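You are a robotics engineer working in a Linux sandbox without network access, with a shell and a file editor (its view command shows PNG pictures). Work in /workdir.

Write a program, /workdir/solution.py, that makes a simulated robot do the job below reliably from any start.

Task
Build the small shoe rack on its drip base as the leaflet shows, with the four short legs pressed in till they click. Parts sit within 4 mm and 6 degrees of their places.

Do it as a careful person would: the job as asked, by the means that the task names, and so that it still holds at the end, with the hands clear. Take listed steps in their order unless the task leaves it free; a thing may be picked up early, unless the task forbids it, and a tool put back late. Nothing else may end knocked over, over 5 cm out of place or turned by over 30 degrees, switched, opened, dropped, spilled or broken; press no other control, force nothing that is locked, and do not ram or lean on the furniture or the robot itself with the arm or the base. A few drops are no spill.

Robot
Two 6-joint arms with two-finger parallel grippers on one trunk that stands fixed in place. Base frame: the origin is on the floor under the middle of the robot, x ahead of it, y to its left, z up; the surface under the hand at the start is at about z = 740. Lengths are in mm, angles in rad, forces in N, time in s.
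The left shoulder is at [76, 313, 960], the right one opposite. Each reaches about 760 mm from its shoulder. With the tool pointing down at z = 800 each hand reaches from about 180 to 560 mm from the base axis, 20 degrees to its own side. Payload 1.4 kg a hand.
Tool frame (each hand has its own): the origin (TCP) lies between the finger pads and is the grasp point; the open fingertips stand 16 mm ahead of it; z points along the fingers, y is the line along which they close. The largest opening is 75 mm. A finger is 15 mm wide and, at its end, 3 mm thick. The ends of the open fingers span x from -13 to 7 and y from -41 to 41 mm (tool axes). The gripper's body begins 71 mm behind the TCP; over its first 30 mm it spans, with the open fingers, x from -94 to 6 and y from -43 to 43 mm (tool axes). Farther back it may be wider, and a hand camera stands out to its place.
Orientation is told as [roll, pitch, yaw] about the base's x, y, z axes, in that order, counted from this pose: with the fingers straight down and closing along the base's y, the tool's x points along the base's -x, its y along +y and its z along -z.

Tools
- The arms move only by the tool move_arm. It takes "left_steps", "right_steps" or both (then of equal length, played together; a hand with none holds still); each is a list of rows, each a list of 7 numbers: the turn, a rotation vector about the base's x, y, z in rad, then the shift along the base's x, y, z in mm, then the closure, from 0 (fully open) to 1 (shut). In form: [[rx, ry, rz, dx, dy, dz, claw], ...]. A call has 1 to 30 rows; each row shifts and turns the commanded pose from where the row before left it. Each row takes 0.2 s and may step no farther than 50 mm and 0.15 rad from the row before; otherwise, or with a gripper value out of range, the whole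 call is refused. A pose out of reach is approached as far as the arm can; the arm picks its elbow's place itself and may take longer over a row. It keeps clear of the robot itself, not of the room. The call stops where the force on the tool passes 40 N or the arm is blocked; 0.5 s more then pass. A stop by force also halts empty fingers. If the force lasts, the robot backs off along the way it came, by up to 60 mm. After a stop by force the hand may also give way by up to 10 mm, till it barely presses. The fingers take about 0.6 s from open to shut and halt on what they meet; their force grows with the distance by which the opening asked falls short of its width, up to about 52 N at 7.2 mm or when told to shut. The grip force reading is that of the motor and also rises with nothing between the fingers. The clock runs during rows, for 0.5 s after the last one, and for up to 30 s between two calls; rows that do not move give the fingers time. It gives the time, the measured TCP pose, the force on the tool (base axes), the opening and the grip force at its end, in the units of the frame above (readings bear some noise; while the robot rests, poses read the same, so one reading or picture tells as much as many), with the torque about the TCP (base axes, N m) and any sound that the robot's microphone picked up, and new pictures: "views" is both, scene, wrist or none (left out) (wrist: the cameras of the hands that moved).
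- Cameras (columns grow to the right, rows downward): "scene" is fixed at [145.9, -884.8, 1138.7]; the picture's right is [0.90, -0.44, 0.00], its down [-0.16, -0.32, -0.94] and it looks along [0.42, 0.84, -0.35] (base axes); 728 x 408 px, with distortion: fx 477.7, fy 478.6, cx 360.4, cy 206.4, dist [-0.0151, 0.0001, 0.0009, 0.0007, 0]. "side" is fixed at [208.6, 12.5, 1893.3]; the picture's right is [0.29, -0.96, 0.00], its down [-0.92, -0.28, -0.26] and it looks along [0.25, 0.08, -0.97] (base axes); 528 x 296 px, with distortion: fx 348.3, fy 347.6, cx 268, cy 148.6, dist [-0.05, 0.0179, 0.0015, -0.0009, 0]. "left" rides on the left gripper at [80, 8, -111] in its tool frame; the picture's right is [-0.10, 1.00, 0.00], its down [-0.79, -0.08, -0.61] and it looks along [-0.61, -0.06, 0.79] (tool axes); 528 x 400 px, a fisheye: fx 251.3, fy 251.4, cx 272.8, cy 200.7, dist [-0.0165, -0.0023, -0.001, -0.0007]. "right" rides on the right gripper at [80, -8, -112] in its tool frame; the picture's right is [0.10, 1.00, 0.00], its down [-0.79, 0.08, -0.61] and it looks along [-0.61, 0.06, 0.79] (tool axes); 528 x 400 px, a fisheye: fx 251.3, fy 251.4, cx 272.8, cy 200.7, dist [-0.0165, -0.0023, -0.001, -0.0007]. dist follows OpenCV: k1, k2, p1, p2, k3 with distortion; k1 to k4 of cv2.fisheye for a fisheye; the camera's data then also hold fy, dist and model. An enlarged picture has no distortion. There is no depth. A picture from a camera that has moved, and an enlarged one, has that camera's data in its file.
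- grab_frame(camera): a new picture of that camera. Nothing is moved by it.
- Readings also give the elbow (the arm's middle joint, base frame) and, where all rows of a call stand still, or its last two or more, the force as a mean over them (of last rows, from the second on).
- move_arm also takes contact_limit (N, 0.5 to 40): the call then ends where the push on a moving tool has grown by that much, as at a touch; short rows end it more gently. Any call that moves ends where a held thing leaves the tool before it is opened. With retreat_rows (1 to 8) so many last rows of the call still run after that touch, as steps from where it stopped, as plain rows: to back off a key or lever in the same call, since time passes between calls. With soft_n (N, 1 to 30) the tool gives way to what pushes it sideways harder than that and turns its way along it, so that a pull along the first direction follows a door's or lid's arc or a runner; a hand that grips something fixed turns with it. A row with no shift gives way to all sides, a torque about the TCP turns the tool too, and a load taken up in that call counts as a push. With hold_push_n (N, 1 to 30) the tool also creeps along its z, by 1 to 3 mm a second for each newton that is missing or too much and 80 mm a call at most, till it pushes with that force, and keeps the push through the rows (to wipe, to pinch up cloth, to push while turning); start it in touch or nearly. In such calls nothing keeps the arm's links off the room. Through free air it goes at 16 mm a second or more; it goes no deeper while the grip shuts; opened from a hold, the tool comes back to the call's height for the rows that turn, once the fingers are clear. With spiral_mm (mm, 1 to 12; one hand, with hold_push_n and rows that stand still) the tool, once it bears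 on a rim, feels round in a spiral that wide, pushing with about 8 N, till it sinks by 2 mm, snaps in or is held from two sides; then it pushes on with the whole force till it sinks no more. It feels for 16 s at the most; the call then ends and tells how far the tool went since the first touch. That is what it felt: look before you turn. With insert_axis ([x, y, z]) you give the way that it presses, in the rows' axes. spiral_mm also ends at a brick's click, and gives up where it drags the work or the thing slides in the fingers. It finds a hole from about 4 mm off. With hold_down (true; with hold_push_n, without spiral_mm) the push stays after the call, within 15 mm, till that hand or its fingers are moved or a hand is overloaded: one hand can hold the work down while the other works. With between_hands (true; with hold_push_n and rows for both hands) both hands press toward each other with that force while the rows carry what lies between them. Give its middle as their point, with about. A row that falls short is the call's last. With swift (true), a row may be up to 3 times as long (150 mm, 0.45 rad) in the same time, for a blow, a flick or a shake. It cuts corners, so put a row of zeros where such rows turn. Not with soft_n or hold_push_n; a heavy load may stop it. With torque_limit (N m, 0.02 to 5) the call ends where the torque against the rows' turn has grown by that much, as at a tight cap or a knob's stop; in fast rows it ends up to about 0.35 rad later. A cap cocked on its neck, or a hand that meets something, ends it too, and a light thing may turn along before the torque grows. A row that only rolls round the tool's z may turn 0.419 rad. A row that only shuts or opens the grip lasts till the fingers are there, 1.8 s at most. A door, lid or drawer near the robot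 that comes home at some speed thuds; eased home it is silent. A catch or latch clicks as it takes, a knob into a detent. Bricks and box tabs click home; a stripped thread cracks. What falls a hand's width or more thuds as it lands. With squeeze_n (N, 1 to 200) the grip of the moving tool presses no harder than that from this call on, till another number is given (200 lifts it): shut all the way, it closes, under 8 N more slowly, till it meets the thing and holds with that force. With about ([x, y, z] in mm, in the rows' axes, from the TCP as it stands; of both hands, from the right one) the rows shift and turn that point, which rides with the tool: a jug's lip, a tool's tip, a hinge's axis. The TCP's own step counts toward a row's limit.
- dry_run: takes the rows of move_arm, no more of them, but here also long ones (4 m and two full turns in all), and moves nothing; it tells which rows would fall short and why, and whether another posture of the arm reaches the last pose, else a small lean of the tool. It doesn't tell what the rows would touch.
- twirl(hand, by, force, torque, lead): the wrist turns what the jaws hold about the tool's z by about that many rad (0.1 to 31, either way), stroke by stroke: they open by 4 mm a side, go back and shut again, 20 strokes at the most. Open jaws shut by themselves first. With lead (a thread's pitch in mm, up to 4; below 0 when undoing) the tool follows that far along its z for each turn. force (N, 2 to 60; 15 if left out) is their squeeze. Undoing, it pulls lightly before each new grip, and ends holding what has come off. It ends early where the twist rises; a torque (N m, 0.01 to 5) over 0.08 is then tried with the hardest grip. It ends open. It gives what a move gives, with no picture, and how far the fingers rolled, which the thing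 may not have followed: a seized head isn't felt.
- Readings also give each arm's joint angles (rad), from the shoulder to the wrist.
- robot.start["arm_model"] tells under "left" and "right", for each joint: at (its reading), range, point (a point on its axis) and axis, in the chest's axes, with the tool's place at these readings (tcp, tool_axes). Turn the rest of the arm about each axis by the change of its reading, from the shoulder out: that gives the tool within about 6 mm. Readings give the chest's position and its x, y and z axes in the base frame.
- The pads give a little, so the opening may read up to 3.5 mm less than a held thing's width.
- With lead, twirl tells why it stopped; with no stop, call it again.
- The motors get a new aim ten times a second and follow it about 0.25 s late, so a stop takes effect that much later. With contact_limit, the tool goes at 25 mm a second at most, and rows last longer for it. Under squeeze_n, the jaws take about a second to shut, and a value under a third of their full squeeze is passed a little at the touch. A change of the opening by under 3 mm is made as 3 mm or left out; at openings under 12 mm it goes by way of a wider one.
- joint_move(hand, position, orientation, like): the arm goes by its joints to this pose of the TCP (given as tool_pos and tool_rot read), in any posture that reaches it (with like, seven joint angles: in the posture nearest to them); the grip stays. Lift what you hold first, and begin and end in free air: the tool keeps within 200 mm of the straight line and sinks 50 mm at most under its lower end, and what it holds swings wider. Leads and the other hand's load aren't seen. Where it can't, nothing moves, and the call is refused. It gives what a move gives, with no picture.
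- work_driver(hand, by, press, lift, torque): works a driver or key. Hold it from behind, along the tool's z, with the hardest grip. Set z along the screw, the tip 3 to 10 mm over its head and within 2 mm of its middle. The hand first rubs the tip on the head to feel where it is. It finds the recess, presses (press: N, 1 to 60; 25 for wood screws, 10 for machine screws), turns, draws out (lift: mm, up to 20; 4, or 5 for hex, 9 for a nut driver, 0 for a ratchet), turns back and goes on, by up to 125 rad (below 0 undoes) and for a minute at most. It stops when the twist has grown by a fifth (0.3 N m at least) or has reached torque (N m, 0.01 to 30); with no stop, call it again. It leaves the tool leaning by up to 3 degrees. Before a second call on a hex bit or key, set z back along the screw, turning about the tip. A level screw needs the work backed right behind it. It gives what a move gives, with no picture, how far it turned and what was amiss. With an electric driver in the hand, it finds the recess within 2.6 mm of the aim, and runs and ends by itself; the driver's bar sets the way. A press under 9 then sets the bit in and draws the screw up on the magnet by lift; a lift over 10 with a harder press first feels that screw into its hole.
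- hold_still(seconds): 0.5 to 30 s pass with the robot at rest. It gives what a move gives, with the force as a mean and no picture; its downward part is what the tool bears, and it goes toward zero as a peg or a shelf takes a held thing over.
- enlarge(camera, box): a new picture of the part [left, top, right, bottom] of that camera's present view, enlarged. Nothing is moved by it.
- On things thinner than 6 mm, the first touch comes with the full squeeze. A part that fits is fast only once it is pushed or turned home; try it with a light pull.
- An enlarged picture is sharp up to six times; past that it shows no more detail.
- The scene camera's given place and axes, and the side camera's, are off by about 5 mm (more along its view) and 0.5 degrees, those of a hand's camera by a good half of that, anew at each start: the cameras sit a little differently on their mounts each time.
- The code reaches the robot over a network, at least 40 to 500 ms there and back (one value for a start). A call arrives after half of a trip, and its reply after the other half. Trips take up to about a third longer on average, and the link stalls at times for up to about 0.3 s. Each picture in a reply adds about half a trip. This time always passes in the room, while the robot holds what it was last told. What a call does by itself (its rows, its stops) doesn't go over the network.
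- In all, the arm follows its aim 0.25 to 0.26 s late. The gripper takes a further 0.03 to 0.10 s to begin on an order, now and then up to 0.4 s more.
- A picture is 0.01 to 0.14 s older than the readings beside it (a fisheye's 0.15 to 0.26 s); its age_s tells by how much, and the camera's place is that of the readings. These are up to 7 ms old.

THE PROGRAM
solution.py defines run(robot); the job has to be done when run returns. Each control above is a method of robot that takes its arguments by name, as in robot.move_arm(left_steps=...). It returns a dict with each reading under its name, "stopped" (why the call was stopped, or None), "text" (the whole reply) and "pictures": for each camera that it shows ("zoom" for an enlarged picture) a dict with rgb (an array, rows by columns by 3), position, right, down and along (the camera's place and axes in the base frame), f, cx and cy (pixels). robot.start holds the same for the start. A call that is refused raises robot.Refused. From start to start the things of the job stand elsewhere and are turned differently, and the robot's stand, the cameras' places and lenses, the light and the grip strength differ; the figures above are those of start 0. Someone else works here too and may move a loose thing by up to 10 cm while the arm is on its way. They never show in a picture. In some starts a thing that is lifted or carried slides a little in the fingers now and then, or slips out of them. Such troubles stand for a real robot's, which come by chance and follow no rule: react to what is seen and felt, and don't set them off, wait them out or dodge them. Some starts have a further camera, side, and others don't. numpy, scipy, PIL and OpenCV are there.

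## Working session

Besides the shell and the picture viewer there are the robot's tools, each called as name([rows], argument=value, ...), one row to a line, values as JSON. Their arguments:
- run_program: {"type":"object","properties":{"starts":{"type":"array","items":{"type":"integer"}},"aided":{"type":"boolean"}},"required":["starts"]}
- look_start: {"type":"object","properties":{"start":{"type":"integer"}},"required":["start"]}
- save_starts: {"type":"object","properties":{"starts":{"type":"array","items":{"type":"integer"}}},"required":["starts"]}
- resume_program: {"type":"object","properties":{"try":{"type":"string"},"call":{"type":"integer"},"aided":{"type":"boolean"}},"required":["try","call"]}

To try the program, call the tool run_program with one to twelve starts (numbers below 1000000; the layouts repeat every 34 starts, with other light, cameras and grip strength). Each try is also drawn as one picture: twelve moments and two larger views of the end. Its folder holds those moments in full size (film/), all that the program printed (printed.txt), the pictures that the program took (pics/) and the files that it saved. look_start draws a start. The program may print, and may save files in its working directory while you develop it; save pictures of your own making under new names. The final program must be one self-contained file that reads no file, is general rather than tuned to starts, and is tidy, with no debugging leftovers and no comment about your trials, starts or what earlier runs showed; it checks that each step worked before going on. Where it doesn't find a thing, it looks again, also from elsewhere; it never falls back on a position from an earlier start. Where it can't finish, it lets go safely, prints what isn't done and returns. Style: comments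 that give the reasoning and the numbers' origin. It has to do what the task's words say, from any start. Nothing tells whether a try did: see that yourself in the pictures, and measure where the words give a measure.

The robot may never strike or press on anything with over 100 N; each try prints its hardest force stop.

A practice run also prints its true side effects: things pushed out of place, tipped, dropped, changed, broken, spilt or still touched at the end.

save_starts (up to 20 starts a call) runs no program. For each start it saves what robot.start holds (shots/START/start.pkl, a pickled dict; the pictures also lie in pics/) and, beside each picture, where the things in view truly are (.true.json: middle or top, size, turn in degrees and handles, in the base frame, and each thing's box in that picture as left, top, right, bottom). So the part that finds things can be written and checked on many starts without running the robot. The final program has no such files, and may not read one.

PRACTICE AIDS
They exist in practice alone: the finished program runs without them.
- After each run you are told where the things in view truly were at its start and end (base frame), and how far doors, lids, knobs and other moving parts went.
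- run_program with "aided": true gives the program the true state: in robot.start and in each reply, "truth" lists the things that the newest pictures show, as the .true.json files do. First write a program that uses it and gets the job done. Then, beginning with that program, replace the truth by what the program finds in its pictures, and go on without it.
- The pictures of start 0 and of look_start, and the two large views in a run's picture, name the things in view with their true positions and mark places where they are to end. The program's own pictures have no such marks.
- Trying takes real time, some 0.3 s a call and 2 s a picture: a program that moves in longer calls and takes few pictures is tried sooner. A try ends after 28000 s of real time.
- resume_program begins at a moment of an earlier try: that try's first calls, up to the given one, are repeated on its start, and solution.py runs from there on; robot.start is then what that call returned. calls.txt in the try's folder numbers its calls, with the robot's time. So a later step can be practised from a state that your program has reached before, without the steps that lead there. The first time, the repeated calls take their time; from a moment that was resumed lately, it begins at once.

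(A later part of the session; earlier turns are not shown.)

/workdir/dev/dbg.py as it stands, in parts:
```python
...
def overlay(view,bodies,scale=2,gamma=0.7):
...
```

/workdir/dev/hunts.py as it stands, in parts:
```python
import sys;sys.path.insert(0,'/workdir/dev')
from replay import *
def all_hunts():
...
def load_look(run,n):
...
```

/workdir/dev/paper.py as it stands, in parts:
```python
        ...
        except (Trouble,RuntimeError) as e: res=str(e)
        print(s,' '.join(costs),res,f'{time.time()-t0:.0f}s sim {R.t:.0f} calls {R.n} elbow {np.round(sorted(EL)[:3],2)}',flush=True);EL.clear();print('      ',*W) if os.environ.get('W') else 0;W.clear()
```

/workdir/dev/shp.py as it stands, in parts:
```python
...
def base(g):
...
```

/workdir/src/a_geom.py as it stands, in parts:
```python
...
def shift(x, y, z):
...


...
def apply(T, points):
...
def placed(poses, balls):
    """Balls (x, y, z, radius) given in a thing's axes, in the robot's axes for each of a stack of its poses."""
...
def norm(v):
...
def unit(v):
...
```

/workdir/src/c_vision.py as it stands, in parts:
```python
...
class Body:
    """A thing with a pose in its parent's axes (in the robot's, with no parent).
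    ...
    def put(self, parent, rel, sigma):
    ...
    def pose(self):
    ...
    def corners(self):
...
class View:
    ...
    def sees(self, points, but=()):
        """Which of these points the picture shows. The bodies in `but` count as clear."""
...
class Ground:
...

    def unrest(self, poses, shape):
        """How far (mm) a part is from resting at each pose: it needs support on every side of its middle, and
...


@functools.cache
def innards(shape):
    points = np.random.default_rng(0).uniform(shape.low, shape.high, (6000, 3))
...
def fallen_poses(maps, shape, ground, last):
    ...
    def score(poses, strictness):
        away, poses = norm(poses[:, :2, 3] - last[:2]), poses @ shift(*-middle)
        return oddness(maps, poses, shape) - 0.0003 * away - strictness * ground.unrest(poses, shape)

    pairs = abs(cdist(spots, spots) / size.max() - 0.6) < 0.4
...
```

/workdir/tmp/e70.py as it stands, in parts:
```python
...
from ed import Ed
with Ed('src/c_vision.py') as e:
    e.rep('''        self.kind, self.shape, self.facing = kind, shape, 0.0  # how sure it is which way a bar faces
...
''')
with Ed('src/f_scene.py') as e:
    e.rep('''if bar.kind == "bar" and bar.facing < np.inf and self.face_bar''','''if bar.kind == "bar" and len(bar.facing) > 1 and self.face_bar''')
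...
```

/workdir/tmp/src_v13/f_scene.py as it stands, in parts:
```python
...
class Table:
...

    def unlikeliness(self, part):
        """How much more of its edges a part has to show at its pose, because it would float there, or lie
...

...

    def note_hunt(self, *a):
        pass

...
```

View /workdir/tmp/a.png

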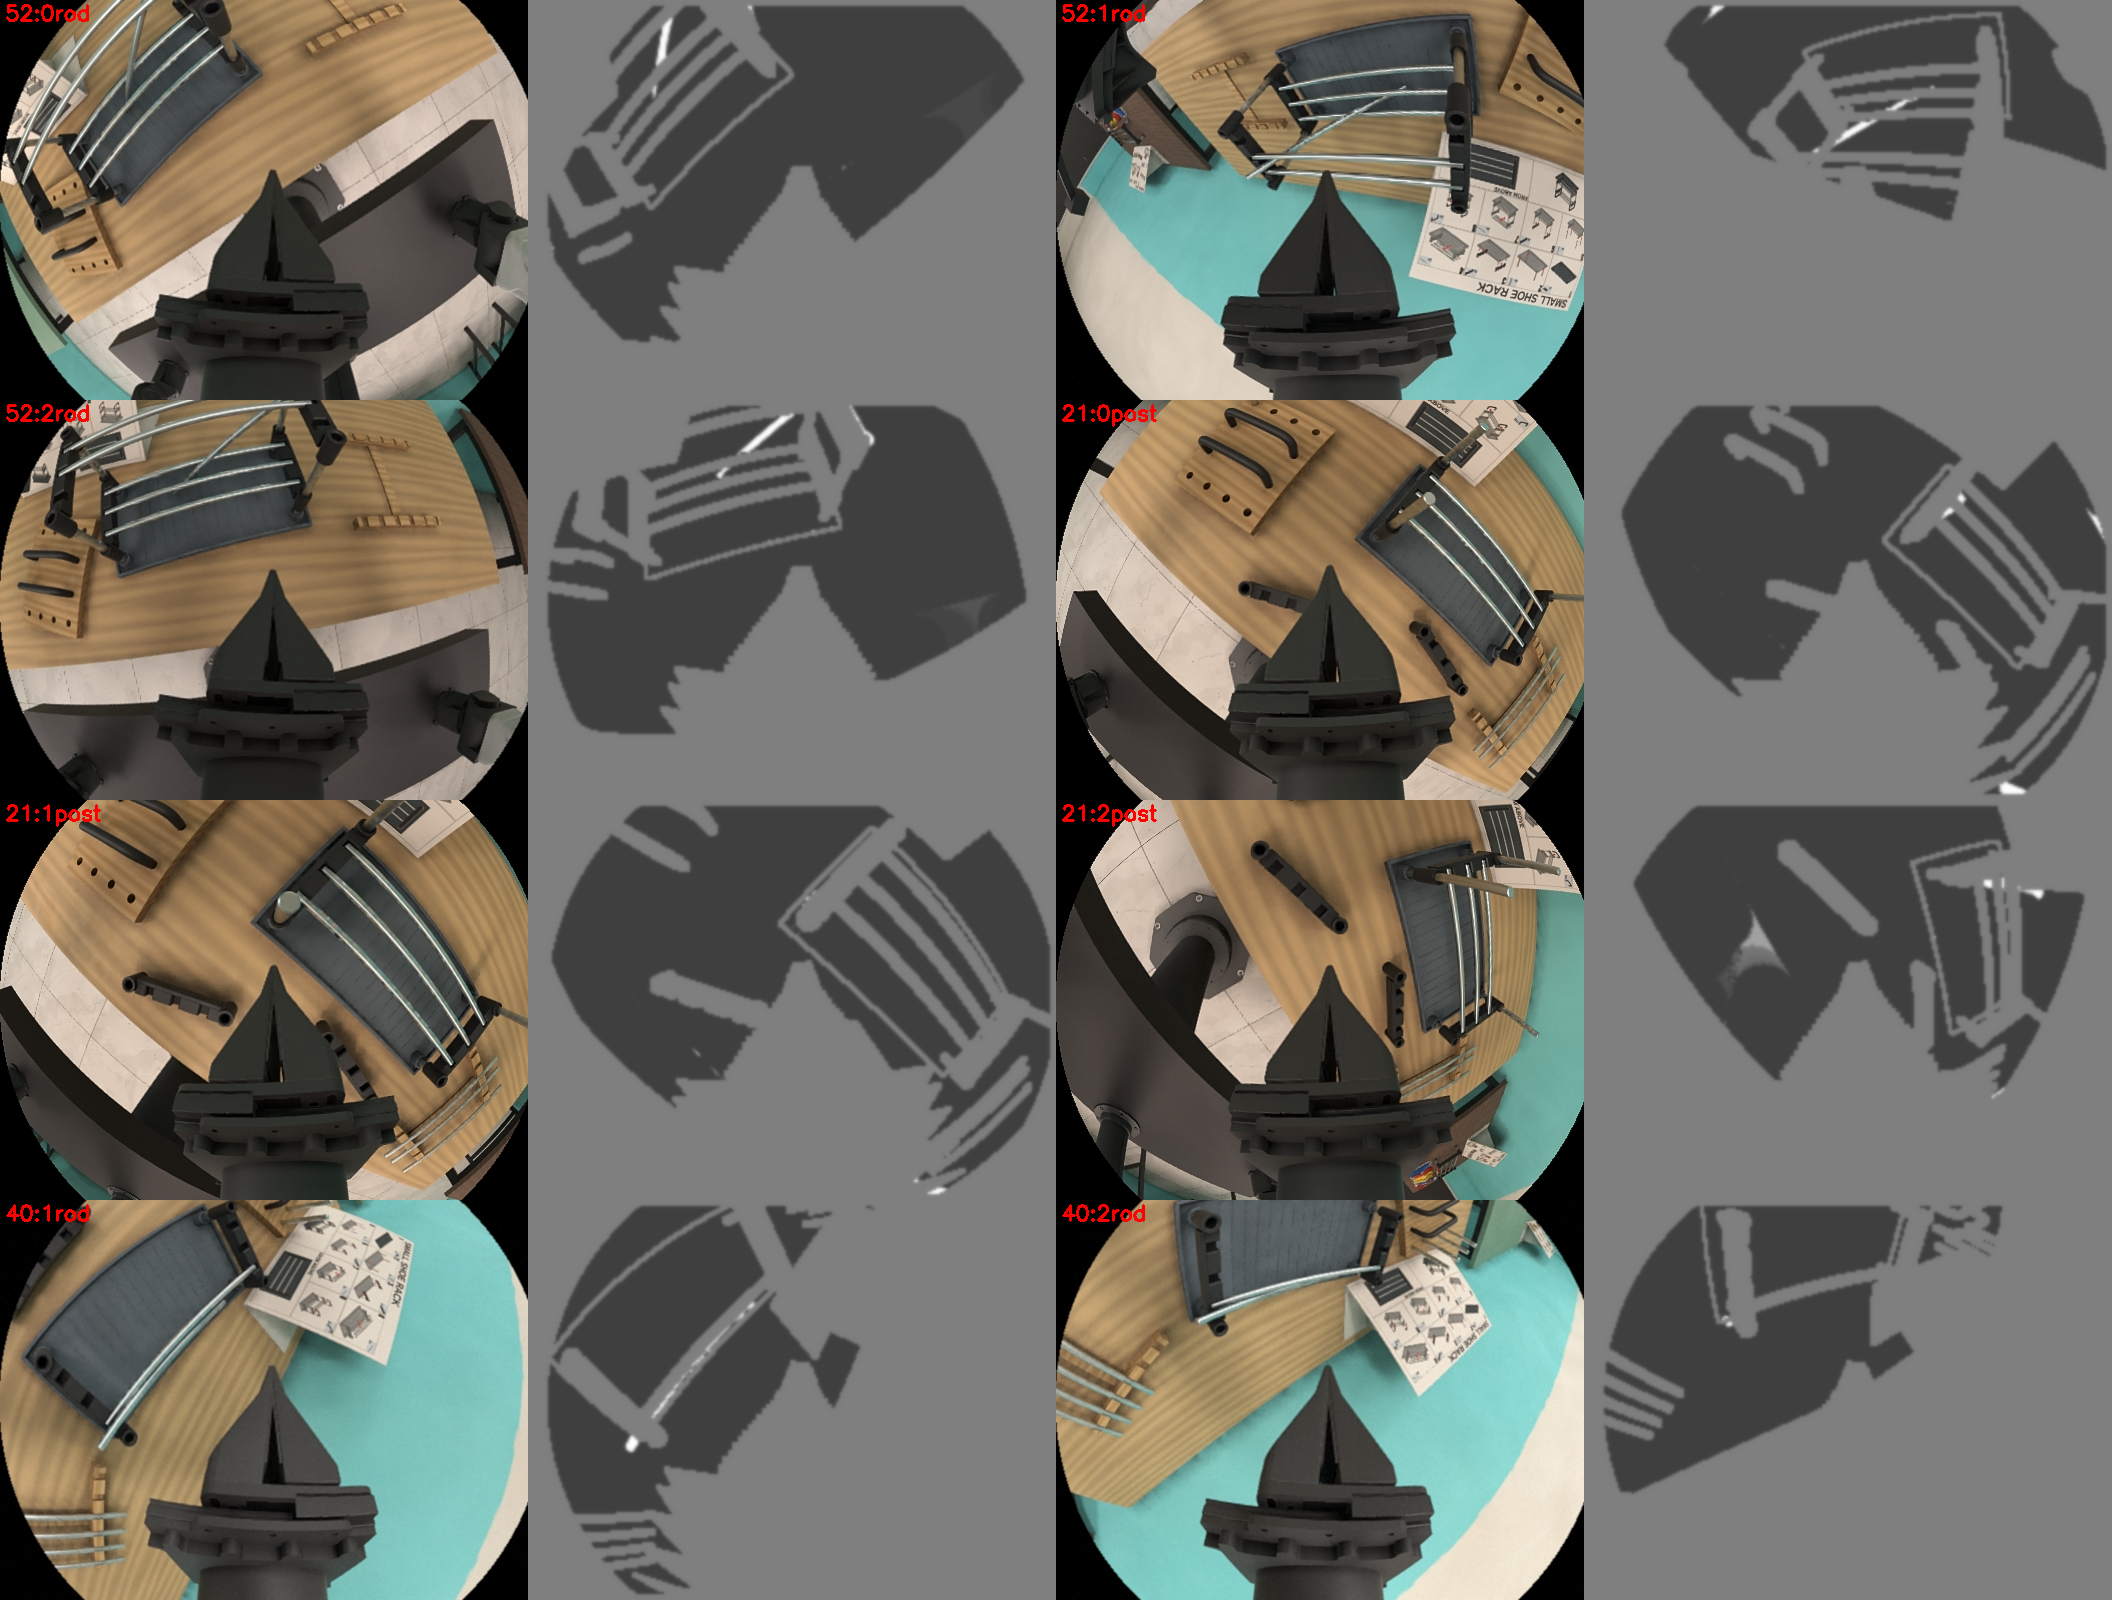

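```bash
cd /workdir && cat > tmp/e1.py <<'EOF'
import sys;sys.path.insert(0,'/workdir/tmp')
from ed import Ed
with Ed('src/c_vision.py') as e:
    e.between("    def unrest(self, poses, shape):","@functools.cache\ndef innards",'''    def support(self, poses, shape):
        """For a part at each pose: by how much it floats, needing support on every side of its middle, and how
        deep each of its balls lies inside something. 3 mm of each are put down to errors."""
        balls = placed(poses, shape.balls)
        gaps, off = self.gaps(balls[..., :3]) - balls[..., 3], balls - balls.mean(1, keepdims=True)
        floating = np.max([np.where(sign * off[..., k] > -6, gaps, 40).min(1) for k in (0, 1) for sign in (1, -1)], 0)
        return np.maximum(floating - 3, 0), np.maximum(-gaps - 3, 0)


''')
    e.rep('''        return oddness(maps, poses, shape) - 0.0003 * away - strictness * ground.unrest(poses, shape)
''','''        floating, sunk = ground.support(poses, shape)
        return oddness(maps, poses, shape) - 0.0003 * away - strictness * (floating + sunk.max(1))
''')
with Ed('src/f_scene.py') as e:
    e.between("    def unlikeliness(self, part):","    def note_hunt",'''    def doubts(self, part):
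        """How often a part's place has disappointed lately."""
        balls = part.shape.balls[:, :3]
        return sum(cdist(apply(part.pose, balls), apply(T, balls)).min(1).mean() < 8 for T in self.doubted[-8:])

    def fit_fallen(self, part, views, starts, handicap):
        """Fits a part from each of these poses, a bar also turned over. Returns the best fit's pose, its worth
        and its lead over the other ways round."""
        flips, results = FLIPS[:4 if part.kind == "bar" else 1], []
        for T, flip in itertools.product(starts, flips):
            part.put(None, T @ flip, FALLEN)
            locate(views, [part], [part], tries=2)
            hit, total = tally(views, [part])
            self.note_find(part, 'fallen', hit, total, handicap())
            results.append((hit - (GONE + handicap() + 0.05 * min(self.doubts(part), 4)) * total, part.pose))
        worth, T = max(results, key=lambda r: r[0])
        return T, worth, worth - max((w for w, U in results if len(flips) > 1 and norm(way(T, U)[3:]) > 1), default=0)

    def hunt(self, part, seats):
        """Seeks a part that may lie in any way, first around where it was, or that has dropped into one of the
        seats. What looks like it is looked at closely, till it fits from two sides; the longer the search,
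        the less well it has to fit. Tells whether it was found."""
        guess, last = part.pose, part.corners().mean(0)
        ground, need = Ground([b for b in self.obstacles() if b.kind != "unknown"]), likelihood(last[:2], 60)
        maps, views, past, promising, agreed = [], [], [np.zeros(3)], False, 0

        def handicap():
            """How much more of its edges the part has to show, because it would float or lie inside things by
            more than a socket's depth; or how much less, because it fills odd spots."""
            floating, sunk = ground.support(part.pose[None], part.shape)
            odd = oddness(maps, part.pose[None], part.shape)[0]
            return 0.012 * floating[0] + 0.5 * (sunk > 2).mean() ** 2 - 0.3 * np.clip(odd, -0.1, 0.4)

        for count in range(26):
            part.rel = guess
            new = self.overview(part.corners(), np.ones(8), past, True) if promising else self.overview(SPOTS, need, past)
            need *= 1 - 0.6 * new[0].sees(SPOTS) * overlook(new[0].eye.pose[None, :3, 3], SPOTS)[0]
            maps, views = maps[-2:] + [(new[0], odd_map(new[0], self.base))], views[-4:] + new
            self.things.append(part)
            starts = fallen_poses(maps, part.shape, ground, last)[:1 if agreed else 4] + seats * (not agreed)
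            part.rel, worth, lead = self.fit_fallen(part, views, [guess] + starts, handicap)
            hit, total = tally(new, [part])
            fits = hit > (np.interp(count, (6, 18), (FITS, GONE + 0.1)) + handicap()) * total > 5
            if promising and not fits:
                self.doubted.append(guess)
            guess, agreed, promising = part.pose, (agreed + fits) * promising, worth > 1.5
            self.note_hunt(part, maps, views, agreed, lead)
            if promising and agreed >= 2 and lead > 10:
                part.put(self.base, inv(self.base.pose) @ guess, FALLEN / 2)
                part.facing = [0, -5, -5, -5]
                return True
            self.things.remove(part)
        return False

''')
EOF
python3 tmp/e1.py; cat > tmp/t76.py <<'EOF'
# replays recorded hunts through the real Table.hunt (looks fixed)
import sys;sys.path.insert(0,'/workdir/dev')
from hunts import *
H=all_hunts()
N=int(os.environ.get('N',6));ims=[]
def mid(T,shape): return apply(T,(shape.low+shape.high)/2)
class End(Exception): pass
for a in sys.argv[1:]:
    h=H[int(a)];shape=SHAPES[h['kind']];part=Body(h['kind'],shape)
    p,z,y=h['last'];z=unit(z);y=unit(y-z*(y@z));R=pose(np.c_[np.cross(y,z),y,z],p);ax=np.argmax(shape.high-shape.low)
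    t=Table.__new__(Table);t.doubted=[];V,B=load_look(h['run'],h['looks'][0]);t.things=B;t.base=next(b for b in B if b.kind=='base')
    looks=list(h['looks'][:N]);log=[];lastv=[]
    def overview(*a):
        if not looks: raise End
        V,B=load_look(h['run'],looks.pop(0));lastv[:]=V;return V
    def nh(part,maps,views,agreed,lead):
        hit,total=tally(lastv,[part]);log.append(f"{agreed}:{hit/(total+1e-9):.2f}/{total:.0f}:d{norm(mid(part.pose,shape)-mid(R,shape)):.0f}")
    t.overview=overview;t.note_hunt=nh;part.rel=shift(50,50,100)@R;t0=time.time()
    try: ok=t.hunt(part,[])
    except End: ok=False
    print(a,h['run'],h['kind'],'was',len(h['looks']),h['agreed'],'OK' if ok else '--',*log,mid(part.pose,shape).round(),part.pose[:3,ax].round(2),f'turn {np.degrees(norm(way(R,part.pose)[3:])):.0f}' if h['kind'] in('bar','handle') else '',f'{time.time()-t0:.0f}s',flush=True)
    v=lastv[-1];im=cv2.resize(overlay(v,[part],1),(400,400));cv2.putText(im,a+h['kind'],(5,20),0,.7,(0,0,255),2);ims.append(im)
mont(ims,5,os.environ.get('OUT','/workdir/tmp/a.png'))
EOF
export OMP_NUM_THREADS=1 OPENBLAS_NUM_THREADS=1; (OUT=/workdir/tmp/b.png python3 tmp/t76.py 22 26 33 35 36 38 39 40 41 42 43 44 45 46 47 48 49 50 51 52 53 > tmp/o2.txt 2>&1 &) ; python3 tmp/t76.py $(seq 0 21); sleep 20; cat tmp/o2.txt
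```

```text
      find leg fallen [ 626. -173.] 4 hit 4/22 worst 0.40
      find leg fallen [ 597. -229.] -170 hit 6/15 worst -0.05
      find leg fallen [ 585. -234.] -173 hit 8/17 worst -0.04
      find leg fallen [ 582. -229.] 180 hit 9/18 worst -0.05
      find leg fallen [ 604. -227.] -174 hit 4/7 worst -0.05
      find leg fallen [ 584. -228.] -180 hit 23/38 worst -0.10
      find leg fallen [ 587. -234.] -176 hit 16/40 worst -0.09
      find leg fallen [ 594. -230.] -174 hit 19/32 worst -0.10
      find leg fallen [ 585. -228.] 180 hit 23/37 worst -0.10
      find leg fallen [ 586. -228.] 180 hit 43/113 worst -0.07
      find leg fallen [ 590. -171.] -159 hit 57/105 worst -0.12
0 034_start11 leg was 8 2 OK 0:0.50/18:d7 1:0.81/19:d8 2:0.52/67:d5 [ 586. -198.  768.] [-0.12 -0.92  0.36]  4s
      find leg fallen [495. 239.] -65 hit 0/0 worst 0.37
      find leg fallen [504. 196.] 97 hit -9/21 worst -0.12
      find leg fallen [495. 239.] -66 hit 2/6 worst 0.37
      find leg fallen [503. 193.] 98 hit -6/38 worst -0.10
      find leg fallen [496. 239.] -66 hit 3/6 worst 0.37
      find leg fallen [504. 192.] 96 hit -1/54 worst -0.06
      find leg fallen [496. 239.] -68 hit 21/88 worst 0.40
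      find leg fallen [505. 186.] 98 hit 22/153 worst 0.05
      find leg fallen [506. 186.] 97 hit 38/244 worst 0.03
      find leg fallen [442. 190.] 102 hit 15/244 worst -0.12
1 034_start11 leg was 5 2 -- 0:0.00/0:d122 0:0.37/6:d123 0:0.00/0:d123 0:0.16/101:d13 0:0.08/110:d2 [472. 194. 748.] [0.99 0.12 0.11]  6s
      find bar fallen [561. 170.] -81 hit 20/69 worst 0.32
      find bar fallen [561. 169.] 99 hit 21/70 worst 0.32
      find bar fallen [522. 193.] -80 hit 20/70 worst 0.32
      find bar fallen [523. 193.] 101 hit 21/69 worst 0.32
      find bar fallen [506. 120.] -28 hit -21/89 worst -0.12
      find bar fallen [506. 120.] 152 hit -21/88 worst -0.12
      find bar fallen [474. 139.] -28 hit -26/85 worst -0.11
      find bar fallen [474. 139.] 152 hit -24/86 worst -0.11
      find bar fallen [504. 124.] 150 hit -24/87 worst -0.12
      find bar fallen [502. 126.] -32 hit -25/86 worst -0.12
      find bar fallen [486. 140.] 150 hit -24/88 worst -0.12
      find bar fallen [485. 140.] -29 hit -25/87 worst -0.12
      find bar fallen [493. 125.] -29 hit -25/88 worst -0.12
      find bar fallen [496. 123.] 150 hit -22/90 worst -0.12
      find bar fallen [482. 134.] -29 hit -26/85 worst -0.12
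      find bar fallen [482. 134.] 150 hit -27/84 worst -0.12
      find bar fallen [512. 120.] 66 hit -17/86 worst -0.12
      find bar fallen [512. 120.] -115 hit -17/86 worst -0.12
      find bar fallen [477. 141.] 74 hit -16/88 worst -0.11
      find bar fallen [477. 142.] -105 hit -14/87 worst -0.11
      find bar fallen [523. 193.] 97 hit 39/144 worst 0.32
      find bar fallen [523. 192.] -85 hit 39/144 worst 0.32
      find bar fallen [560. 170.] 99 hit 37/144 worst 0.32
      find bar fallen [560. 170.] -82 hit 36/145 worst 0.32
      find bar fallen [490. 126.] -28 hit -19/150 worst -0.08
      find bar fallen [492. 125.] 152 hit -24/155 worst -0.09
      find bar fallen [476. 138.] -25 hit -32/152 worst -0.12
      find bar fallen [474. 138.] 153 hit -30/148 worst -0.11
      find bar fallen [502. 127.] 149 hit -39/158 worst -0.12
      find bar fallen [502. 128.] -30 hit -36/159 worst -0.12
      find bar fallen [476. 147.] 150 hit -48/154 worst -0.12
      find bar fallen [482. 144.] -32 hit -48/160 worst -0.12
      find bar fallen [503. 122.] -27 hit -37/152 worst -0.12
      find bar fallen [502. 122.] 155 hit -28/148 worst -0.12
      find bar fallen [479. 138.] -25 hit -36/166 worst -0.07
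      find bar fallen [477. 139.] 150 hit -37/163 worst -0.07
      find bar fallen [478. 143.] 147 hit -49/155 worst -0.12
      find bar fallen [477. 144.] -32 hit -46/152 worst -0.12
      find bar fallen [496. 127.] 149 hit -29/156 worst -0.12
      find bar fallen [496. 127.] -32 hit -35/158 worst -0.12
      find bar fallen [523. 192.] 94 hit 45/170 worst 0.32
      find bar fallen [523. 193.] -87 hit 44/169 worst 0.32
      find bar fallen [560. 170.] 95 hit 42/168 worst 0.32
      find bar fallen [560. 170.] -85 hit 42/169 worst 0.32
      find bar fallen [487. 127.] -29 hit -13/206 worst -0.01
      find bar fallen [491. 125.] 155 hit -21/217 worst -0.06
      find bar fallen [469. 141.] -26 hit -28/203 worst -0.07
      find bar fallen [468. 141.] 155 hit -22/206 worst -0.05
      find bar fallen [499. 129.] 156 hit -32/220 worst -0.10
      find bar fallen [499. 130.] -33 hit -43/227 worst -0.10
      find bar fallen [486. 142.] 146 hit -36/234 worst -0.10
      find bar fallen [485. 144.] -32 hit -48/235 worst -0.09
      find bar fallen [499. 121.] -28 hit -34/208 worst -0.10
      find bar fallen [505. 123.] 166 hit -40/230 worst -0.12
      find bar fallen [476. 142.] -27 hit -50/236 worst -0.07
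      find bar fallen [476. 141.] 153 hit -45/238 worst -0.08
      find bar fallen [501. 125.] -40 hit -29/210 worst -0.12
      find bar fallen [501. 124.] 141 hit -30/211 worst -0.12
      find bar fallen [471. 143.] -40 hit -49/222 worst -0.12
      find bar fallen [471. 141.] 141 hit -53/223 worst -0.12
      find bar fallen [524. 192.] 91 hit 77/443 worst 0.32
      find bar fallen [523. 193.] -89 hit 77/442 worst 0.32
      find bar fallen [561. 170.] 88 hit 75/442 worst 0.32
      find bar fallen [560. 170.] -94 hit 73/444 worst 0.32
      find bar fallen [491. 126.] -22 hit -27/518 worst -0.06
      find bar fallen [493. 130.] 157 hit -48/528 worst -0.08
      find bar fallen [474. 142.] -24 hit -58/493 worst -0.10
      find bar fallen [474. 144.] 157 hit -49/477 worst -0.08
      find bar fallen [498. 125.] -10 hit -37/573 worst -0.07
      find bar fallen [503. 138.] 156 hit -36/590 worst -0.06
      find bar fallen [480. 142.] -32 hit -59/610 worst 0.04
      find bar fallen [468. 156.] 152 hit -93/558 worst -0.04
      find bar fallen [474. 141.] 157 hit -53/497 worst -0.10
      find bar fallen [476. 143.] -26 hit -61/489 worst -0.10
      find bar fallen [492. 132.] 156 hit -51/531 worst -0.08
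      find bar fallen [494. 129.] -26 hit -54/528 worst -0.11
      find bar fallen [495. 127.] 155 hit -45/558 worst -0.08
      find bar fallen [495. 128.] -23 hit -53/559 worst -0.09
      find bar fallen [472. 149.] 158 hit -55/556 worst -0.05
      find bar fallen [472. 148.] -24 hit -83/559 worst -0.07
      find bar fallen [466. 146.] 160 hit 60/675 worst 0.17
      find bar fallen [465. 145.] -20 hit 75/681 worst 0.14
      find bar fallen [483. 134.] 163 hit 72/760 worst 0.09
      find bar fallen [484. 131.] -15 hit 76/763 worst 0.11
      find bar fallen [491. 132.] -27 hit -70/800 worst -0.12
      find bar fallen [490. 132.] 154 hit -72/801 worst -0.09
      find bar fallen [477. 140.] -28 hit -91/722 worst -0.12
      find bar fallen [476. 141.] 152 hit -75/753 worst -0.08
      find bar fallen [496. 127.] -22 hit -22/883 worst -0.07
      find bar fallen [496. 125.] 166 hit -16/878 worst -0.02
      find bar fallen [483. 138.] -45 hit -35/900 worst -0.01
      find bar fallen [479. 142.] 129 hit -73/894 worst -0.00
      find bar fallen [501. 137.] 153 hit -74/901 worst -0.07
      find bar fallen [500. 134.] -24 hit -78/913 worst -0.08
      find bar fallen [479. 159.] 150 hit -125/822 worst -0.08
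      find bar fallen [474. 145.] -25 hit -111/815 worst -0.11
      find bar fallen [492. 128.] 154 hit -89/791 worst -0.10
      find bar fallen [492. 128.] -27 hit -85/800 worst -0.12
      find bar fallen [473. 140.] 154 hit -96/747 worst -0.12
      find bar fallen [474. 143.] -23 hit -86/709 worst -0.08
      find bar fallen [482. 133.] -17 hit 88/998 worst 0.01
      find bar fallen [482. 134.] 162 hit 91/984 worst 0.05
      find bar fallen [468. 150.] -18 hit 56/918 worst 0.07
      find bar fallen [465. 144.] 162 hit 68/869 worst 0.02
      find bar fallen [494. 128.] -26 hit -96/1018 worst -0.12
      find bar fallen [493. 129.] 152 hit -110/1030 worst -0.12
      find bar fallen [476. 142.] -28 hit -96/937 worst -0.11
      find bar fallen [474. 142.] 152 hit -122/968 worst -0.12
      find bar fallen [493. 128.] 153 hit -114/1023 worst -0.12
      find bar fallen [494. 127.] -26 hit -101/1005 worst -0.11
      find bar fallen [476. 143.] 153 hit -121/893 worst -0.11
      find bar fallen [476. 141.] -28 hit -114/931 worst -0.12
      find bar fallen [475. 141.] -27 hit -71/990 worst -0.09
      find bar fallen [477. 142.] 153 hit -112/961 worst -0.11
      find bar fallen [495. 126.] -26 hit -94/1024 worst -0.11
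      find bar fallen [495. 127.] 154 hit -104/1028 worst -0.11
      find bar fallen [497. 129.] -29 hit -81/1091 worst -0.12
      find bar fallen [498. 126.] 155 hit -9/1068 worst -0.00
      find bar fallen [484. 141.] -32 hit -42/1178 worst -0.02
      find bar fallen [486. 135.] 139 hit -18/1141 worst -0.04
2 034_start11 bar was 8 5 -- 0:0.31/69:d122 0:0.23/74:d122 0:0.19/25:d121 0:-0.09/291:d14 0:-0.07/350:d12 0:0.09/302:d24 [472. 140. 758.] [ 0.34  0.94 -0.07] turn 168 65s
      find leg fallen [235. 567.] -165 hit 0/0 worst 0.37
      find leg fallen [886.  79.] -79 hit 4/9 worst -0.12
      find leg fallen [885.  80.] -11 hit 4/9 worst -0.12
      find leg fallen [874.  79.] 118 hit 4/9 worst -0.12
      find leg fallen [891.  24.] 21 hit 5/9 worst -0.12
      find leg fallen [891.  25.] 20 hit 8/17 worst -0.10
      find leg fallen [889.  28.] 5 hit 8/17 worst -0.09
      find leg fallen [875.  89.] 4 hit 6/13 worst -0.10
      find leg fallen [886.  92.] -130 hit 6/12 worst -0.10
      find leg fallen [904.  33.] 40 hit 6/22 worst -0.10
      find leg fallen [891.  25.] 20 hit 8/17 worst -0.07
      find leg fallen [891.  25.] 20 hit 8/17 worst -0.00
      find leg fallen [891.  26.] 19 hit 4/8 worst 0.00
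      find leg fallen [891.  26.] 19 hit 0/0 worst 0.00
3 034_start19 leg was 16 0 -- 0:0.50/9:d855 0:0.46/8:d855 0:0.00/0:d855 0:0.00/0:d855 0:0.00/0:d855 0:0.00/0:d855 [878.  52. 749.] [-0.43  0.87  0.24]  7s
      find bar fallen [551. 142.] 136 hit 28/101 worst 0.32
      find bar fallen [552. 143.] 52 hit 27/96 worst 0.32
      find bar fallen [594. 156.] 19 hit 27/97 worst 0.32
      find bar fallen [591. 154.] 91 hit 27/95 worst 0.32
      find bar fallen [524. 104.] -163 hit -38/107 worst -0.12
      find bar fallen [524. 104.] 17 hit -35/107 worst -0.12
      find bar fallen [509. 100.] -163 hit -39/106 worst -0.12
      find bar fallen [509. 100.] 17 hit -36/106 worst -0.12
      find bar fallen [534. 106.] 16 hit -46/114 worst -0.12
      find bar fallen [538. 107.] -164 hit -43/114 worst -0.12
      find bar fallen [513.  98.] 16 hit -39/112 worst -0.09
      find bar fallen [512.  98.] -165 hit -40/113 worst -0.09
      find bar fallen [512.  90.] -163 hit -39/107 worst -0.12
      find bar fallen [512.  90.] 17 hit -39/107 worst -0.12
      find bar fallen [527.  97.] -162 hit -40/108 worst -0.12
      find bar fallen [527.  97.] 18 hit -39/110 worst -0.12
      find bar fallen [522.  99.] 17 hit -48/112 worst -0.12
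      find bar fallen [527. 101.] -163 hit -42/113 worst -0.12
      find bar fallen [517.  98.] 17 hit -49/113 worst -0.12
      find bar fallen [521. 100.] -163 hit -47/111 worst -0.11
      find bar fallen [587. 160.] 100 hit 81/303 worst 0.32
      find bar fallen [582. 153.] -105 hit 89/350 worst 0.32
      find bar fallen [541. 145.] 143 hit 77/357 worst 0.32
      find bar fallen [540. 145.] -32 hit 82/356 worst 0.32
      find bar fallen [521. 113.] -162 hit -137/458 worst -0.12
      find bar fallen [521. 112.] 18 hit -135/457 worst -0.12
      find bar fallen [506. 104.] -163 hit -155/454 worst -0.12
      find bar fallen [504. 103.] 17 hit -146/450 worst -0.12
      find bar fallen [524. 107.] 18 hit -137/479 worst -0.12
      find bar fallen [523. 109.] -162 hit -147/468 worst -0.12
      find bar fallen [523. 101.] 16 hit -110/476 worst -0.01
      find bar fallen [521. 100.] -164 hit -137/482 worst -0.05
      find bar fallen [513.  85.] -158 hit -123/449 worst -0.09
      find bar fallen [512.  84.] 20 hit -125/450 worst -0.07
      find bar fallen [527.  88.] -160 hit -131/462 worst -0.10
      find bar fallen [528.  90.] 17 hit -135/464 worst -0.12
      find bar fallen [525. 102.] -162 hit -124/512 worst -0.06
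      find bar fallen [526. 104.] 15 hit -80/509 worst -0.01
      find bar fallen [521. 100.] -175 hit -122/505 worst -0.10
      find bar fallen [522. 107.] 5 hit -123/498 worst -0.07
      find bar fallen [586. 159.] 91 hit 135/495 worst 0.32
      find bar fallen [586. 159.] -80 hit 131/497 worst 0.32
      find bar fallen [541. 155.] 90 hit 122/488 worst 0.32
      find bar fallen [542. 153.] -75 hit 127/487 worst 0.32
      find bar fallen [524. 107.] 18 hit -248/865 worst -0.12
      find bar fallen [524. 107.] -162 hit -264/856 worst -0.12
      find bar fallen [502. 106.] 16 hit -245/828 worst -0.12
      find bar fallen [503. 103.] -163 hit -272/832 worst -0.12
      find bar fallen [520. 113.] -163 hit -229/804 worst -0.12
      find bar fallen [521. 110.] 17 hit -252/810 worst -0.12
      find bar fallen [508. 105.] -163 hit -252/812 worst -0.12
      find bar fallen [508. 105.] 17 hit -247/814 worst -0.12
      find bar fallen [515.  84.] -163 hit -216/812 worst -0.12
      find bar fallen [514.  85.] 17 hit -215/813 worst -0.12
      find bar fallen [529.  88.] -164 hit -226/849 worst -0.11
      find bar fallen [529.  88.] 17 hit -224/844 worst -0.12
      find bar fallen [525. 106.] -164 hit -148/903 worst 0.01
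      find bar fallen [527. 103.] 16 hit -115/906 worst -0.02
      find bar fallen [521.  99.] -171 hit -225/898 worst -0.11
      find bar fallen [520.  99.] 7 hit -212/900 worst -0.10
4 034_start3 bar was 3 2 -- 0:0.29/95:d124 0:0.26/226:d124 0:0.26/190:d123 [566. 157. 848.] [ 0.1  -0.98 -0.15] turn 179 27s
      find leg fallen [576. 259.] 156 hit 6/16 worst 0.37
      find leg fallen [526. 212.] 64 hit -7/21 worst -0.12
      find leg fallen [522. 205.] 59 hit -8/22 worst -0.12
      find leg fallen [525. 215.] 67 hit -9/22 worst -0.12
      find leg fallen [516. 199.] -131 hit -10/23 worst -0.12
      find leg fallen [575. 259.] 156 hit 22/127 worst 0.37
      find leg fallen [475. 243.] 72 hit 2/122 worst 0.06
      find leg fallen [478. 244.] 69 hit 32/228 worst 0.08
      find leg fallen [532. 219.] 65 hit 33/228 worst 0.07
5 034_start43 leg was 3 2 -- 0:0.39/16:d122 0:0.00/101:d13 0:0.16/108:d14 [505. 232. 752.] [-0.9   0.43  0.02]  4s
      find bar fallen [632. 228.] -91 hit 31/76 worst 0.31
      find bar fallen [631. 229.] 90 hit 31/78 worst 0.30
      find bar fallen [631. 229.] -90 hit 34/79 worst 0.30
      find bar fallen [631. 229.] 90 hit 32/79 worst 0.30
      find bar fallen [606. 172.] -91 hit 25/96 worst -0.11
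      find bar fallen [607. 172.] 89 hit 25/97 worst -0.10
      find bar fallen [596. 179.] -91 hit 23/97 worst -0.10
      find bar fallen [597. 179.] 89 hit 23/98 worst -0.11
      find bar fallen [602. 178.] 84 hit 24/90 worst -0.12
< truncated lines 240-657 >
...17. 142.] 102 hit 134/910 worst -0.06
      find bar fallen [617. 143.] -78 hit 120/912 worst -0.09
      find bar fallen [612. 148.] -78 hit 154/873 worst -0.12
      find bar fallen [615. 149.] 102 hit 152/879 worst -0.12
      find bar fallen [607. 151.] -78 hit 131/892 worst -0.12
      find bar fallen [609. 150.] 102 hit 138/884 worst -0.12
      find bar fallen [607. 149.] -78 hit 151/885 worst -0.12
      find bar fallen [609. 149.] 102 hit 142/871 worst -0.12
      find bar fallen [618. 150.] -78 hit 146/885 worst -0.08
      find bar fallen [615. 149.] 102 hit 153/874 worst -0.11
      find bar fallen [616. 149.] -78 hit 152/876 worst -0.12
      find bar fallen [616. 149.] 102 hit 149/876 worst -0.12
      find bar fallen [607. 149.] -78 hit 146/873 worst -0.12
      find bar fallen [611. 149.] 102 hit 131/873 worst -0.10
11 036_start37 bar was 7 2 -- 0:0.22/112:d15 0:0.36/206:d11 0:0.30/288:d8 0:0.30/286:d1 0:0.13/65:d7 0:0.23/327:d20 [614. 149. 810.] [0.97 0.21 0.1 ] turn 6 77s
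      find rod fallen [718.  61.] -166 hit 12/53 worst 0.41
      find rod fallen [676.  -9.] 11 hit 32/39 worst -0.12
      find rod fallen [674.   1.] -163 hit 36/39 worst -0.12
      find rod fallen [678. -19.] -167 hit 29/43 worst -0.12
      find rod fallen [681. -31.] -25 hit 34/44 worst -0.12
      find rod fallen [679.  -1.] -102 hit 52/156 worst 0.04
      find rod fallen [664.  11.] -69 hit 110/196 worst -0.11
      find rod fallen [663.  22.] 168 hit 119/197 worst -0.05
      find rod fallen [669.   5.] 95 hit 90/183 worst -0.12
      find rod fallen [675. -12.] -154 hit 86/161 worst -0.11
      find rod fallen [666.  10.] -66 hit 173/359 worst -0.07
      find rod fallen [667.  10.] -153 hit 176/365 worst -0.09
12 036_start37 rod was 7 2 OK 0:0.91/39:d66 1:0.54/143:d6 2:0.50/168:d9 [667.  10. 828.] [ 0.22 -0.98  0.01]  5s
      find rod fallen [630. 694.] 52 hit 0/0 worst 0.41
      find rod fallen [662.  -6.] 11 hit 19/24 worst -0.12
      find rod fallen [664. -18.] 9 hit 18/24 worst -0.12
      find rod fallen [666. -31.] 7 hit 15/30 worst -0.11
      find rod fallen [660.  -8.] 81 hit 19/25 worst -0.10
      find rod fallen [673.  -4.] 14 hit 47/84 worst -0.02
      find rod fallen [654.  19.] -112 hit 73/162 worst -0.03
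      find rod fallen [654.  15.] 63 hit 88/165 worst -0.03
      find rod fallen [650.  43.] -155 hit 75/165 worst -0.02
      find rod fallen [651.  19.] 47 hit 80/129 worst -0.05
      find rod fallen [652.  20.] 46 hit 96/176 worst -0.02
      find rod fallen [659.  18.] 27 hit 129/215 worst 0.27
      find rod fallen [660.  17.] 37 hit 121/184 worst 0.40
      find rod fallen [660.  17.] 42 hit 124/191 worst 0.40
13 036_start37 rod was 13 2 -- 0:0.80/24:d666 1:0.63/86:d631 1:0.34/55:d631 1:0.54/41:d633 0:0.76/38:d635 0:0.66/33:d635 [660.  17. 819.] [ 0.19 -0.98  0.02]  10s
      find rod fallen [704. 703.] 0 hit 0/0 worst 0.38
      find rod fallen [477. 657.] -89 hit 46/91 worst -0.12
      find rod fallen [465. 654.] -86 hit 46/91 worst -0.12
      find rod fallen [465. 657.] -89 hit 45/89 worst -0.12
      find rod fallen [478. 653.] -76 hit 48/92 worst -0.12
      find rod fallen [476. 655.] -75 hit 113/238 worst -0.03
      find rod fallen [617. 677.] -77 hit 89/216 worst 0.06
      find rod fallen [599. 667.] 92 hit 104/226 worst 0.14
      find rod fallen [589. 663.] 107 hit 108/210 worst 0.51
      find rod fallen [629. 674.] -99 hit 60/214 worst -0.03
      find rod fallen [477. 655.] -73 hit 141/309 worst -0.02
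14 036_start37 rod was 3 2 -- 0:0.52/92:d176 0:0.46/146:d178 0:0.46/70:d177 [477. 655. 746.] [ 1.    0.03 -0.04]  5s
      find leg fallen [563. 386.] -99 hit 0/0 worst 0.29
      find leg fallen [514. 338.] 76 hit 7/17 worst -0.03
      find leg fallen [567. 316.] -109 hit -1/16 worst -0.11
      find leg fallen [571. 325.] 79 hit -4/17 worst -0.12
      find leg fallen [514. 336.] 75 hit 20/35 worst 0.11
      find leg fallen [572. 321.] 80 hit 19/35 worst 0.01
      find leg fallen [572. 320.] 79 hit 25/128 worst 0.01
      find leg fallen [572. 325.] 77 hit 9/104 worst -0.12
      find leg fallen [515. 337.] -114 hit 26/127 worst 0.05
      find leg fallen [571. 324.] 78 hit 22/194 worst -0.12
      find leg fallen [571. 322.] 76 hit 26/188 worst -0.12
15 036_start46 leg was 4 2 -- 0:0.42/17:d4 0:0.50/18:d5 0:0.22/71:d4 0:0.09/76:d1 [543. 330. 748.] [-0.96  0.27 -0.11]  6s
      find post fallen [514. 247.] 84 hit 7/44 worst 0.29
      find post fallen [599. 188.] 99 hit -10/43 worst 0.00
      find post fallen [595. 196.] -112 hit 2/40 worst -0.12
      find post fallen [594. 196.] 87 hit -2/37 worst -0.12
      find post fallen [596. 192.] 117 hit -6/36 worst -0.12
      find post fallen [594. 197.] -111 hit -11/73 worst -0.12
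      find post fallen [598. 194.] 89 hit -9/66 worst -0.10
      find post fallen [598. 193.] 87 hit -32/101 worst -0.10
      find post fallen [596. 188.] 88 hit -6/113 worst -0.04
      find post fallen [596. 184.] 86 hit 20/272 worst 0.02
      find post fallen [590. 185.] 83 hit 19/265 worst 0.22
      find post fallen [594. 177.] 87 hit 46/419 worst 0.03
      find post fallen [463. 184.] 87 hit 44/418 worst 0.03
16 036_start48 post was 5 2 -- 0:0.05/40:d9 0:-0.12/32:d11 0:0.02/34:d3 0:0.10/159:d4 0:0.19/173:d12 [530. 180. 748.] [-1.    0.05  0.  ]  8s
      find bar fallen [641.  90.] -100 hit 25/72 worst 0.30
      find bar fallen [641.  90.] 80 hit 24/72 worst 0.30
      find bar fallen [641.  90.] -101 hit 22/72 worst 0.30
      find bar fallen [641.  89.] 79 hit 22/71 worst 0.30
      find bar fallen [598.  40.] 77 hit 30/60 worst -0.11
      find bar fallen [598.  40.] -103 hit 32/61 worst -0.11
      find bar fallen [597.  41.] 77 hit 31/59 worst -0.05
      find bar fallen [597.  41.] -103 hit 30/59 worst -0.04
      find bar fallen [588.  36.] 79 hit 32/59 worst -0.11
      find bar fallen [589.  36.] -101 hit 33/60 worst -0.08
      find bar fallen [590.  58.] 79 hit 32/61 worst -0.07
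      find bar fallen [590.  58.] -101 hit 33/61 worst -0.08
      find bar fallen [596.  43.] -102 hit 27/65 worst -0.11
      find bar fallen [596.  43.] 78 hit 24/65 worst -0.11
      find bar fallen [593.  39.] -102 hit 24/61 worst -0.03
      find bar fallen [593.  39.] 78 hit 26/61 worst -0.04
      find bar fallen [594.  42.] 77 hit 22/47 worst -0.12
      find bar fallen [594.  43.] -103 hit 22/48 worst -0.11
      find bar fallen [597.  46.] 78 hit 24/53 worst -0.11
      find bar fallen [597.  46.] -101 hit 26/54 worst -0.10
      find bar fallen [588.  35.] 77 hit 110/276 worst -0.08
      find bar fallen [588.  35.] -102 hit 108/282 worst -0.06
      find bar fallen [590.  60.] 78 hit 112/276 worst -0.05
      find bar fallen [595.  59.] -103 hit 115/257 worst -0.04
      find bar fallen [587.  39.] 80 hit 134/293 worst -0.06
      find bar fallen [585.  39.] -100 hit 135/302 worst -0.08
      find bar fallen [590.  38.] 80 hit 168/276 worst -0.12
      find bar fallen [590.  38.] -100 hit 179/276 worst -0.12
      find bar fallen [589.  38.] -100 hit 176/279 worst -0.12
      find bar fallen [590.  38.] 80 hit 165/277 worst -0.12
      find bar fallen [586.  40.] -100 hit 143/296 worst -0.04
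      find bar fallen [586.  40.] 80 hit 140/295 worst -0.04
      find bar fallen [591.  38.] 80 hit 167/274 worst -0.12
      find bar fallen [591.  38.] -100 hit 179/276 worst -0.12
      find bar fallen [591.  38.] 80 hit 156/281 worst -0.05
      find bar fallen [592.  38.] -100 hit 158/283 worst -0.05
      find bar fallen [591.  38.] -100 hit 146/288 worst -0.06
      find bar fallen [592.  38.] 80 hit 148/280 worst -0.07
      find bar fallen [591.  39.] -100 hit 176/276 worst -0.12
      find bar fallen [591.  39.] 80 hit 164/275 worst -0.12
      find bar fallen [591.  38.] -100 hit 330/563 worst -0.11
      find bar fallen [591.  38.] 80 hit 318/568 worst -0.11
      find bar fallen [593.  38.] -100 hit 272/579 worst -0.01
      find bar fallen [593.  38.] 80 hit 265/581 worst -0.00
      find bar fallen [587.  40.] 80 hit 238/601 worst -0.03
      find bar fallen [584.  40.] -100 hit 239/619 worst -0.03
      find bar fallen [590.  38.] 80 hit 317/568 worst -0.11
      find bar fallen [591.  38.] -100 hit 333/566 worst -0.11
17 036_start50 bar was 3 2 OK 0:0.55/59:d8 1:0.69/208:d1 2:0.54/290:d1 [592.  38. 771.] [ 0.98 -0.17 -0.05] turn 3 16s
      find bar fallen [ 616. -155.] 89 hit 21/127 worst 0.32
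      find bar fallen [ 615. -154.] -92 hit 20/126 worst 0.32
      find bar fallen [ 616. -154.] 89 hit 21/126 worst 0.32
      find bar fallen [ 616. -154.] -92 hit 20/126 worst 0.32
      find bar fallen [ 565. -216.] 87 hit 5/76 worst -0.12
      find bar fallen [ 566. -216.] -93 hit 8/79 worst -0.12
      find bar fallen [ 566. -191.] 87 hit 17/91 worst -0.12
      find bar fallen [ 566. -191.] -92 hit 13/91 worst -0.12
      find bar fallen [ 569. -198.] 87 hit 23/94 worst -0.12
      find bar fallen [ 569. -198.] -93 hit 20/94 worst -0.12
      find bar fallen [ 565. -206.] 87 hit 18/91 worst -0.12
      find bar fallen [ 565. -204.] -95 hit 18/91 worst -0.11
      find bar fallen [ 566. -211.] 88 hit 17/85 worst -0.11
      find bar fallen [ 566. -210.] -92 hit 17/85 worst -0.11
      find bar fallen [ 562. -195.] 88 hit 23/91 worst -0.10
      find bar fallen [ 562. -195.] -92 hit 22/92 worst -0.10
      find bar fallen [ 579. -211.] -90 hit 28/78 worst -0.12
      find bar fallen [ 579. -211.] 90 hit 26/79 worst -0.10
      find bar fallen [ 582. -204.] -90 hit 27/79 worst -0.10
      find bar fallen [ 582. -204.] 90 hit 29/78 worst -0.12
      find bar fallen [ 581. -205.] 88 hit 102/278 worst -0.12
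      find bar fallen [ 581. -205.] -93 hit 105/283 worst -0.10
      find bar fallen [ 578. -210.] 87 hit 108/269 worst -0.11
      find bar fallen [ 576. -210.] -93 hit 88/279 worst -0.12
      find bar fallen [ 561. -206.] 87 hit 85/334 worst -0.12
      find bar fallen [ 561. -206.] -93 hit 83/337 worst -0.12
      find bar fallen [ 565. -206.] 88 hit 99/325 worst -0.12
      find bar fallen [ 565. -206.] -93 hit 87/326 worst -0.12
      find bar fallen [ 563. -209.] 87 hit 67/317 worst -0.12
      find bar fallen [ 563. -208.] -93 hit 60/319 worst -0.12
      find bar fallen [ 566. -205.] 88 hit 90/324 worst -0.12
      find bar fallen [ 565. -201.] -92 hit 68/324 worst -0.12
      find bar fallen [ 577. -210.] -93 hit 109/273 worst -0.10
      find bar fallen [ 566. -208.] 87 hit 81/325 worst -0.11
      find bar fallen [ 581. -205.] -93 hit 103/288 worst -0.09
      find bar fallen [ 580. -205.] 88 hit 104/283 worst -0.11
      find bar fallen [ 557. -198.] 93 hit 53/329 worst -0.08
      find bar fallen [ 557. -198.] -87 hit 54/326 worst -0.08
      find bar fallen [ 558. -222.] 88 hit 51/365 worst -0.07
      find bar fallen [ 558. -218.] -89 hit 45/353 worst -0.12
      find bar fallen [ 566. -206.] 87 hit 119/545 worst -0.12
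      find bar fallen [ 567. -206.] -93 hit 101/528 worst -0.10
      find bar fallen [ 574. -206.] 87 hit 97/523 worst -0.12
      find bar fallen [ 581. -205.] -93 hit 155/522 worst -0.12
      find bar fallen [ 565. -206.] 87 hit 131/595 worst -0.11
      find bar fallen [ 564. -206.] -93 hit 133/592 worst -0.09
      find bar fallen [ 566. -206.] 88 hit 179/582 worst -0.12
      find bar fallen [ 566. -206.] -92 hit 151/585 worst -0.12
18 036_start50 bar was 3 2 -- 0:0.37/78:d17 1:0.45/189:d14 1:0.30/257:d1 [ 565. -206.  766.] [-1.    0.04 -0.05] turn 4 16s
      find post fallen [593. 129.] -29 hit 0/0 worst 0.37
      find post fallen [593. 129.] -29 hit 0/0 worst 0.37
      find post fallen [603.  62.] -49 hit 40/108 worst -0.03
      find post fallen [611.  60.] 159 hit 37/107 worst -0.03
      find post fallen [565.  73.] 55 hit 54/121 worst -0.00
      find post fallen [618.  61.] 143 hit 33/101 worst -0.03
      find post fallen [568.  76.] 57 hit 46/150 worst 0.14
      find post fallen [603.  62.] 128 hit 61/179 worst -0.01
      find post fallen [584.  57.] -94 hit 51/222 worst -0.00
      find post fallen [606.  61.] -34 hit 48/164 worst -0.02
      find post fallen [552.  54.] 45 hit 52/211 worst 0.01
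19 036_start50 post was 3 2 -- 0:0.00/0:d122 0:0.45/104:d78 0:0.37/68:d83 [587.  70. 847.] [-0.25  0.12  0.96]  6s
      find post fallen [325. 432.] 1 hit 0/0 worst 0.37
      find post fallen [275.  79.] 71 hit 10/30 worst -0.06
      find post fallen [276.  79.] 71 hit 12/35 worst -0.03
      find post fallen [276.  79.] 71 hit 11/36 worst -0.02
20 036_start50 post was 3 2 -- 0:0.35/30:d263 0:0.01/5:d263 0:0.00/0:d263 [281.  81. 804.] [0.07 0.03 1.  ]  3s
      find post fallen [601. 153.] -162 hit 6/21 worst 0.38
      find post fallen [597.  65.] 63 hit 6/10 worst -0.08
      find post fallen [654.  51.] -157 hit 9/15 worst -0.07
      find post fallen [567.  68.] -167 hit -2/15 worst -0.08
      find post fallen [561.  70.] -159 hit -2/17 worst -0.08
      find post fallen [653.  53.] -157 hit 40/128 worst -0.01
      find post fallen [ 283. -651.] -175 hit 7/18 worst -0.12
      find post fallen [ 283. -640.] 15 hit 7/19 worst -0.11
      find post fallen [564.  65.] -139 hit 33/89 worst -0.01
      find post fallen [555.  72.] 50 hit 27/96 worst -0.02
      find post fallen [ 283. -651.] -175 hit 7/18 worst -0.08
      find post fallen [620.  48.] 103 hit 42/154 worst -0.01
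      find post fallen [636.  37.] 127 hit 57/166 worst 0.05
      find post fallen [553.  65.] 3 hit 37/143 worst 0.06
      find post fallen [555.  69.] 46 hit 32/116 worst -0.01
      find post fallen [ 284. -651.] -176 hit 4/16 worst -0.00
      find post fallen [ 284. -651.] -176 hit 5/16 worst 0.03
      find post fallen [604.  53.] -56 hit 10/147 worst -0.04
      find post fallen [688.  20.] -67 hit 26/172 worst -0.04
      find post fallen [604.  53.] 159 hit 14/145 worst -0.05
      find post fallen [644.  38.] -18 hit 15/154 worst -0.05
      find post fallen [ 284. -651.] -176 hit 5/16 worst 0.03
21 036_start50 post was 16 1 -- 0:0.64/15:d90 0:0.11/8:d751 0:0.00/0:d750 0:0.26/7:d750 0:0.36/9:d750 0:0.00/0:d750 [ 280. -586.  747.] [-0.07  0.99 -0.11]  10s
Traceback (most recent call last):
  File "/workdir/tmp/t76.py", line 11, in <module>
    t=Table.__new__(Table);t.doubted=[];V,B=load_look(h['run'],h['looks'][0]);t.things=B;t.base=next(b for b in B if b.kind=='base')
                                            ~~~~~~~~~^^^^^^^^^^^^^^^^^^^^^^^^
  File "/workdir/dev/hunts.py", line 28, in load_look
    if key not in WOOD: WOOD[key]=wood_tones(start_of(run)['pictures'][['left','right'][k]])
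                                             ~~~~~~~~^^^^^
  File "/workdir/dev/replay.py", line 8, in start_of
    j=json.load(open(f'/workdir/runs/{d}/pics/000_{h}.json'));p=st['pictures'][h]
                ~~~~^^^^^^^^^^^^^^^^^^^^^^^^^^^^^^^^^^^^^^^^
FileNotFoundError: [Errno 2] No such file or directory: '/workdir/runs/037_start46/pics/000_left.json'
```

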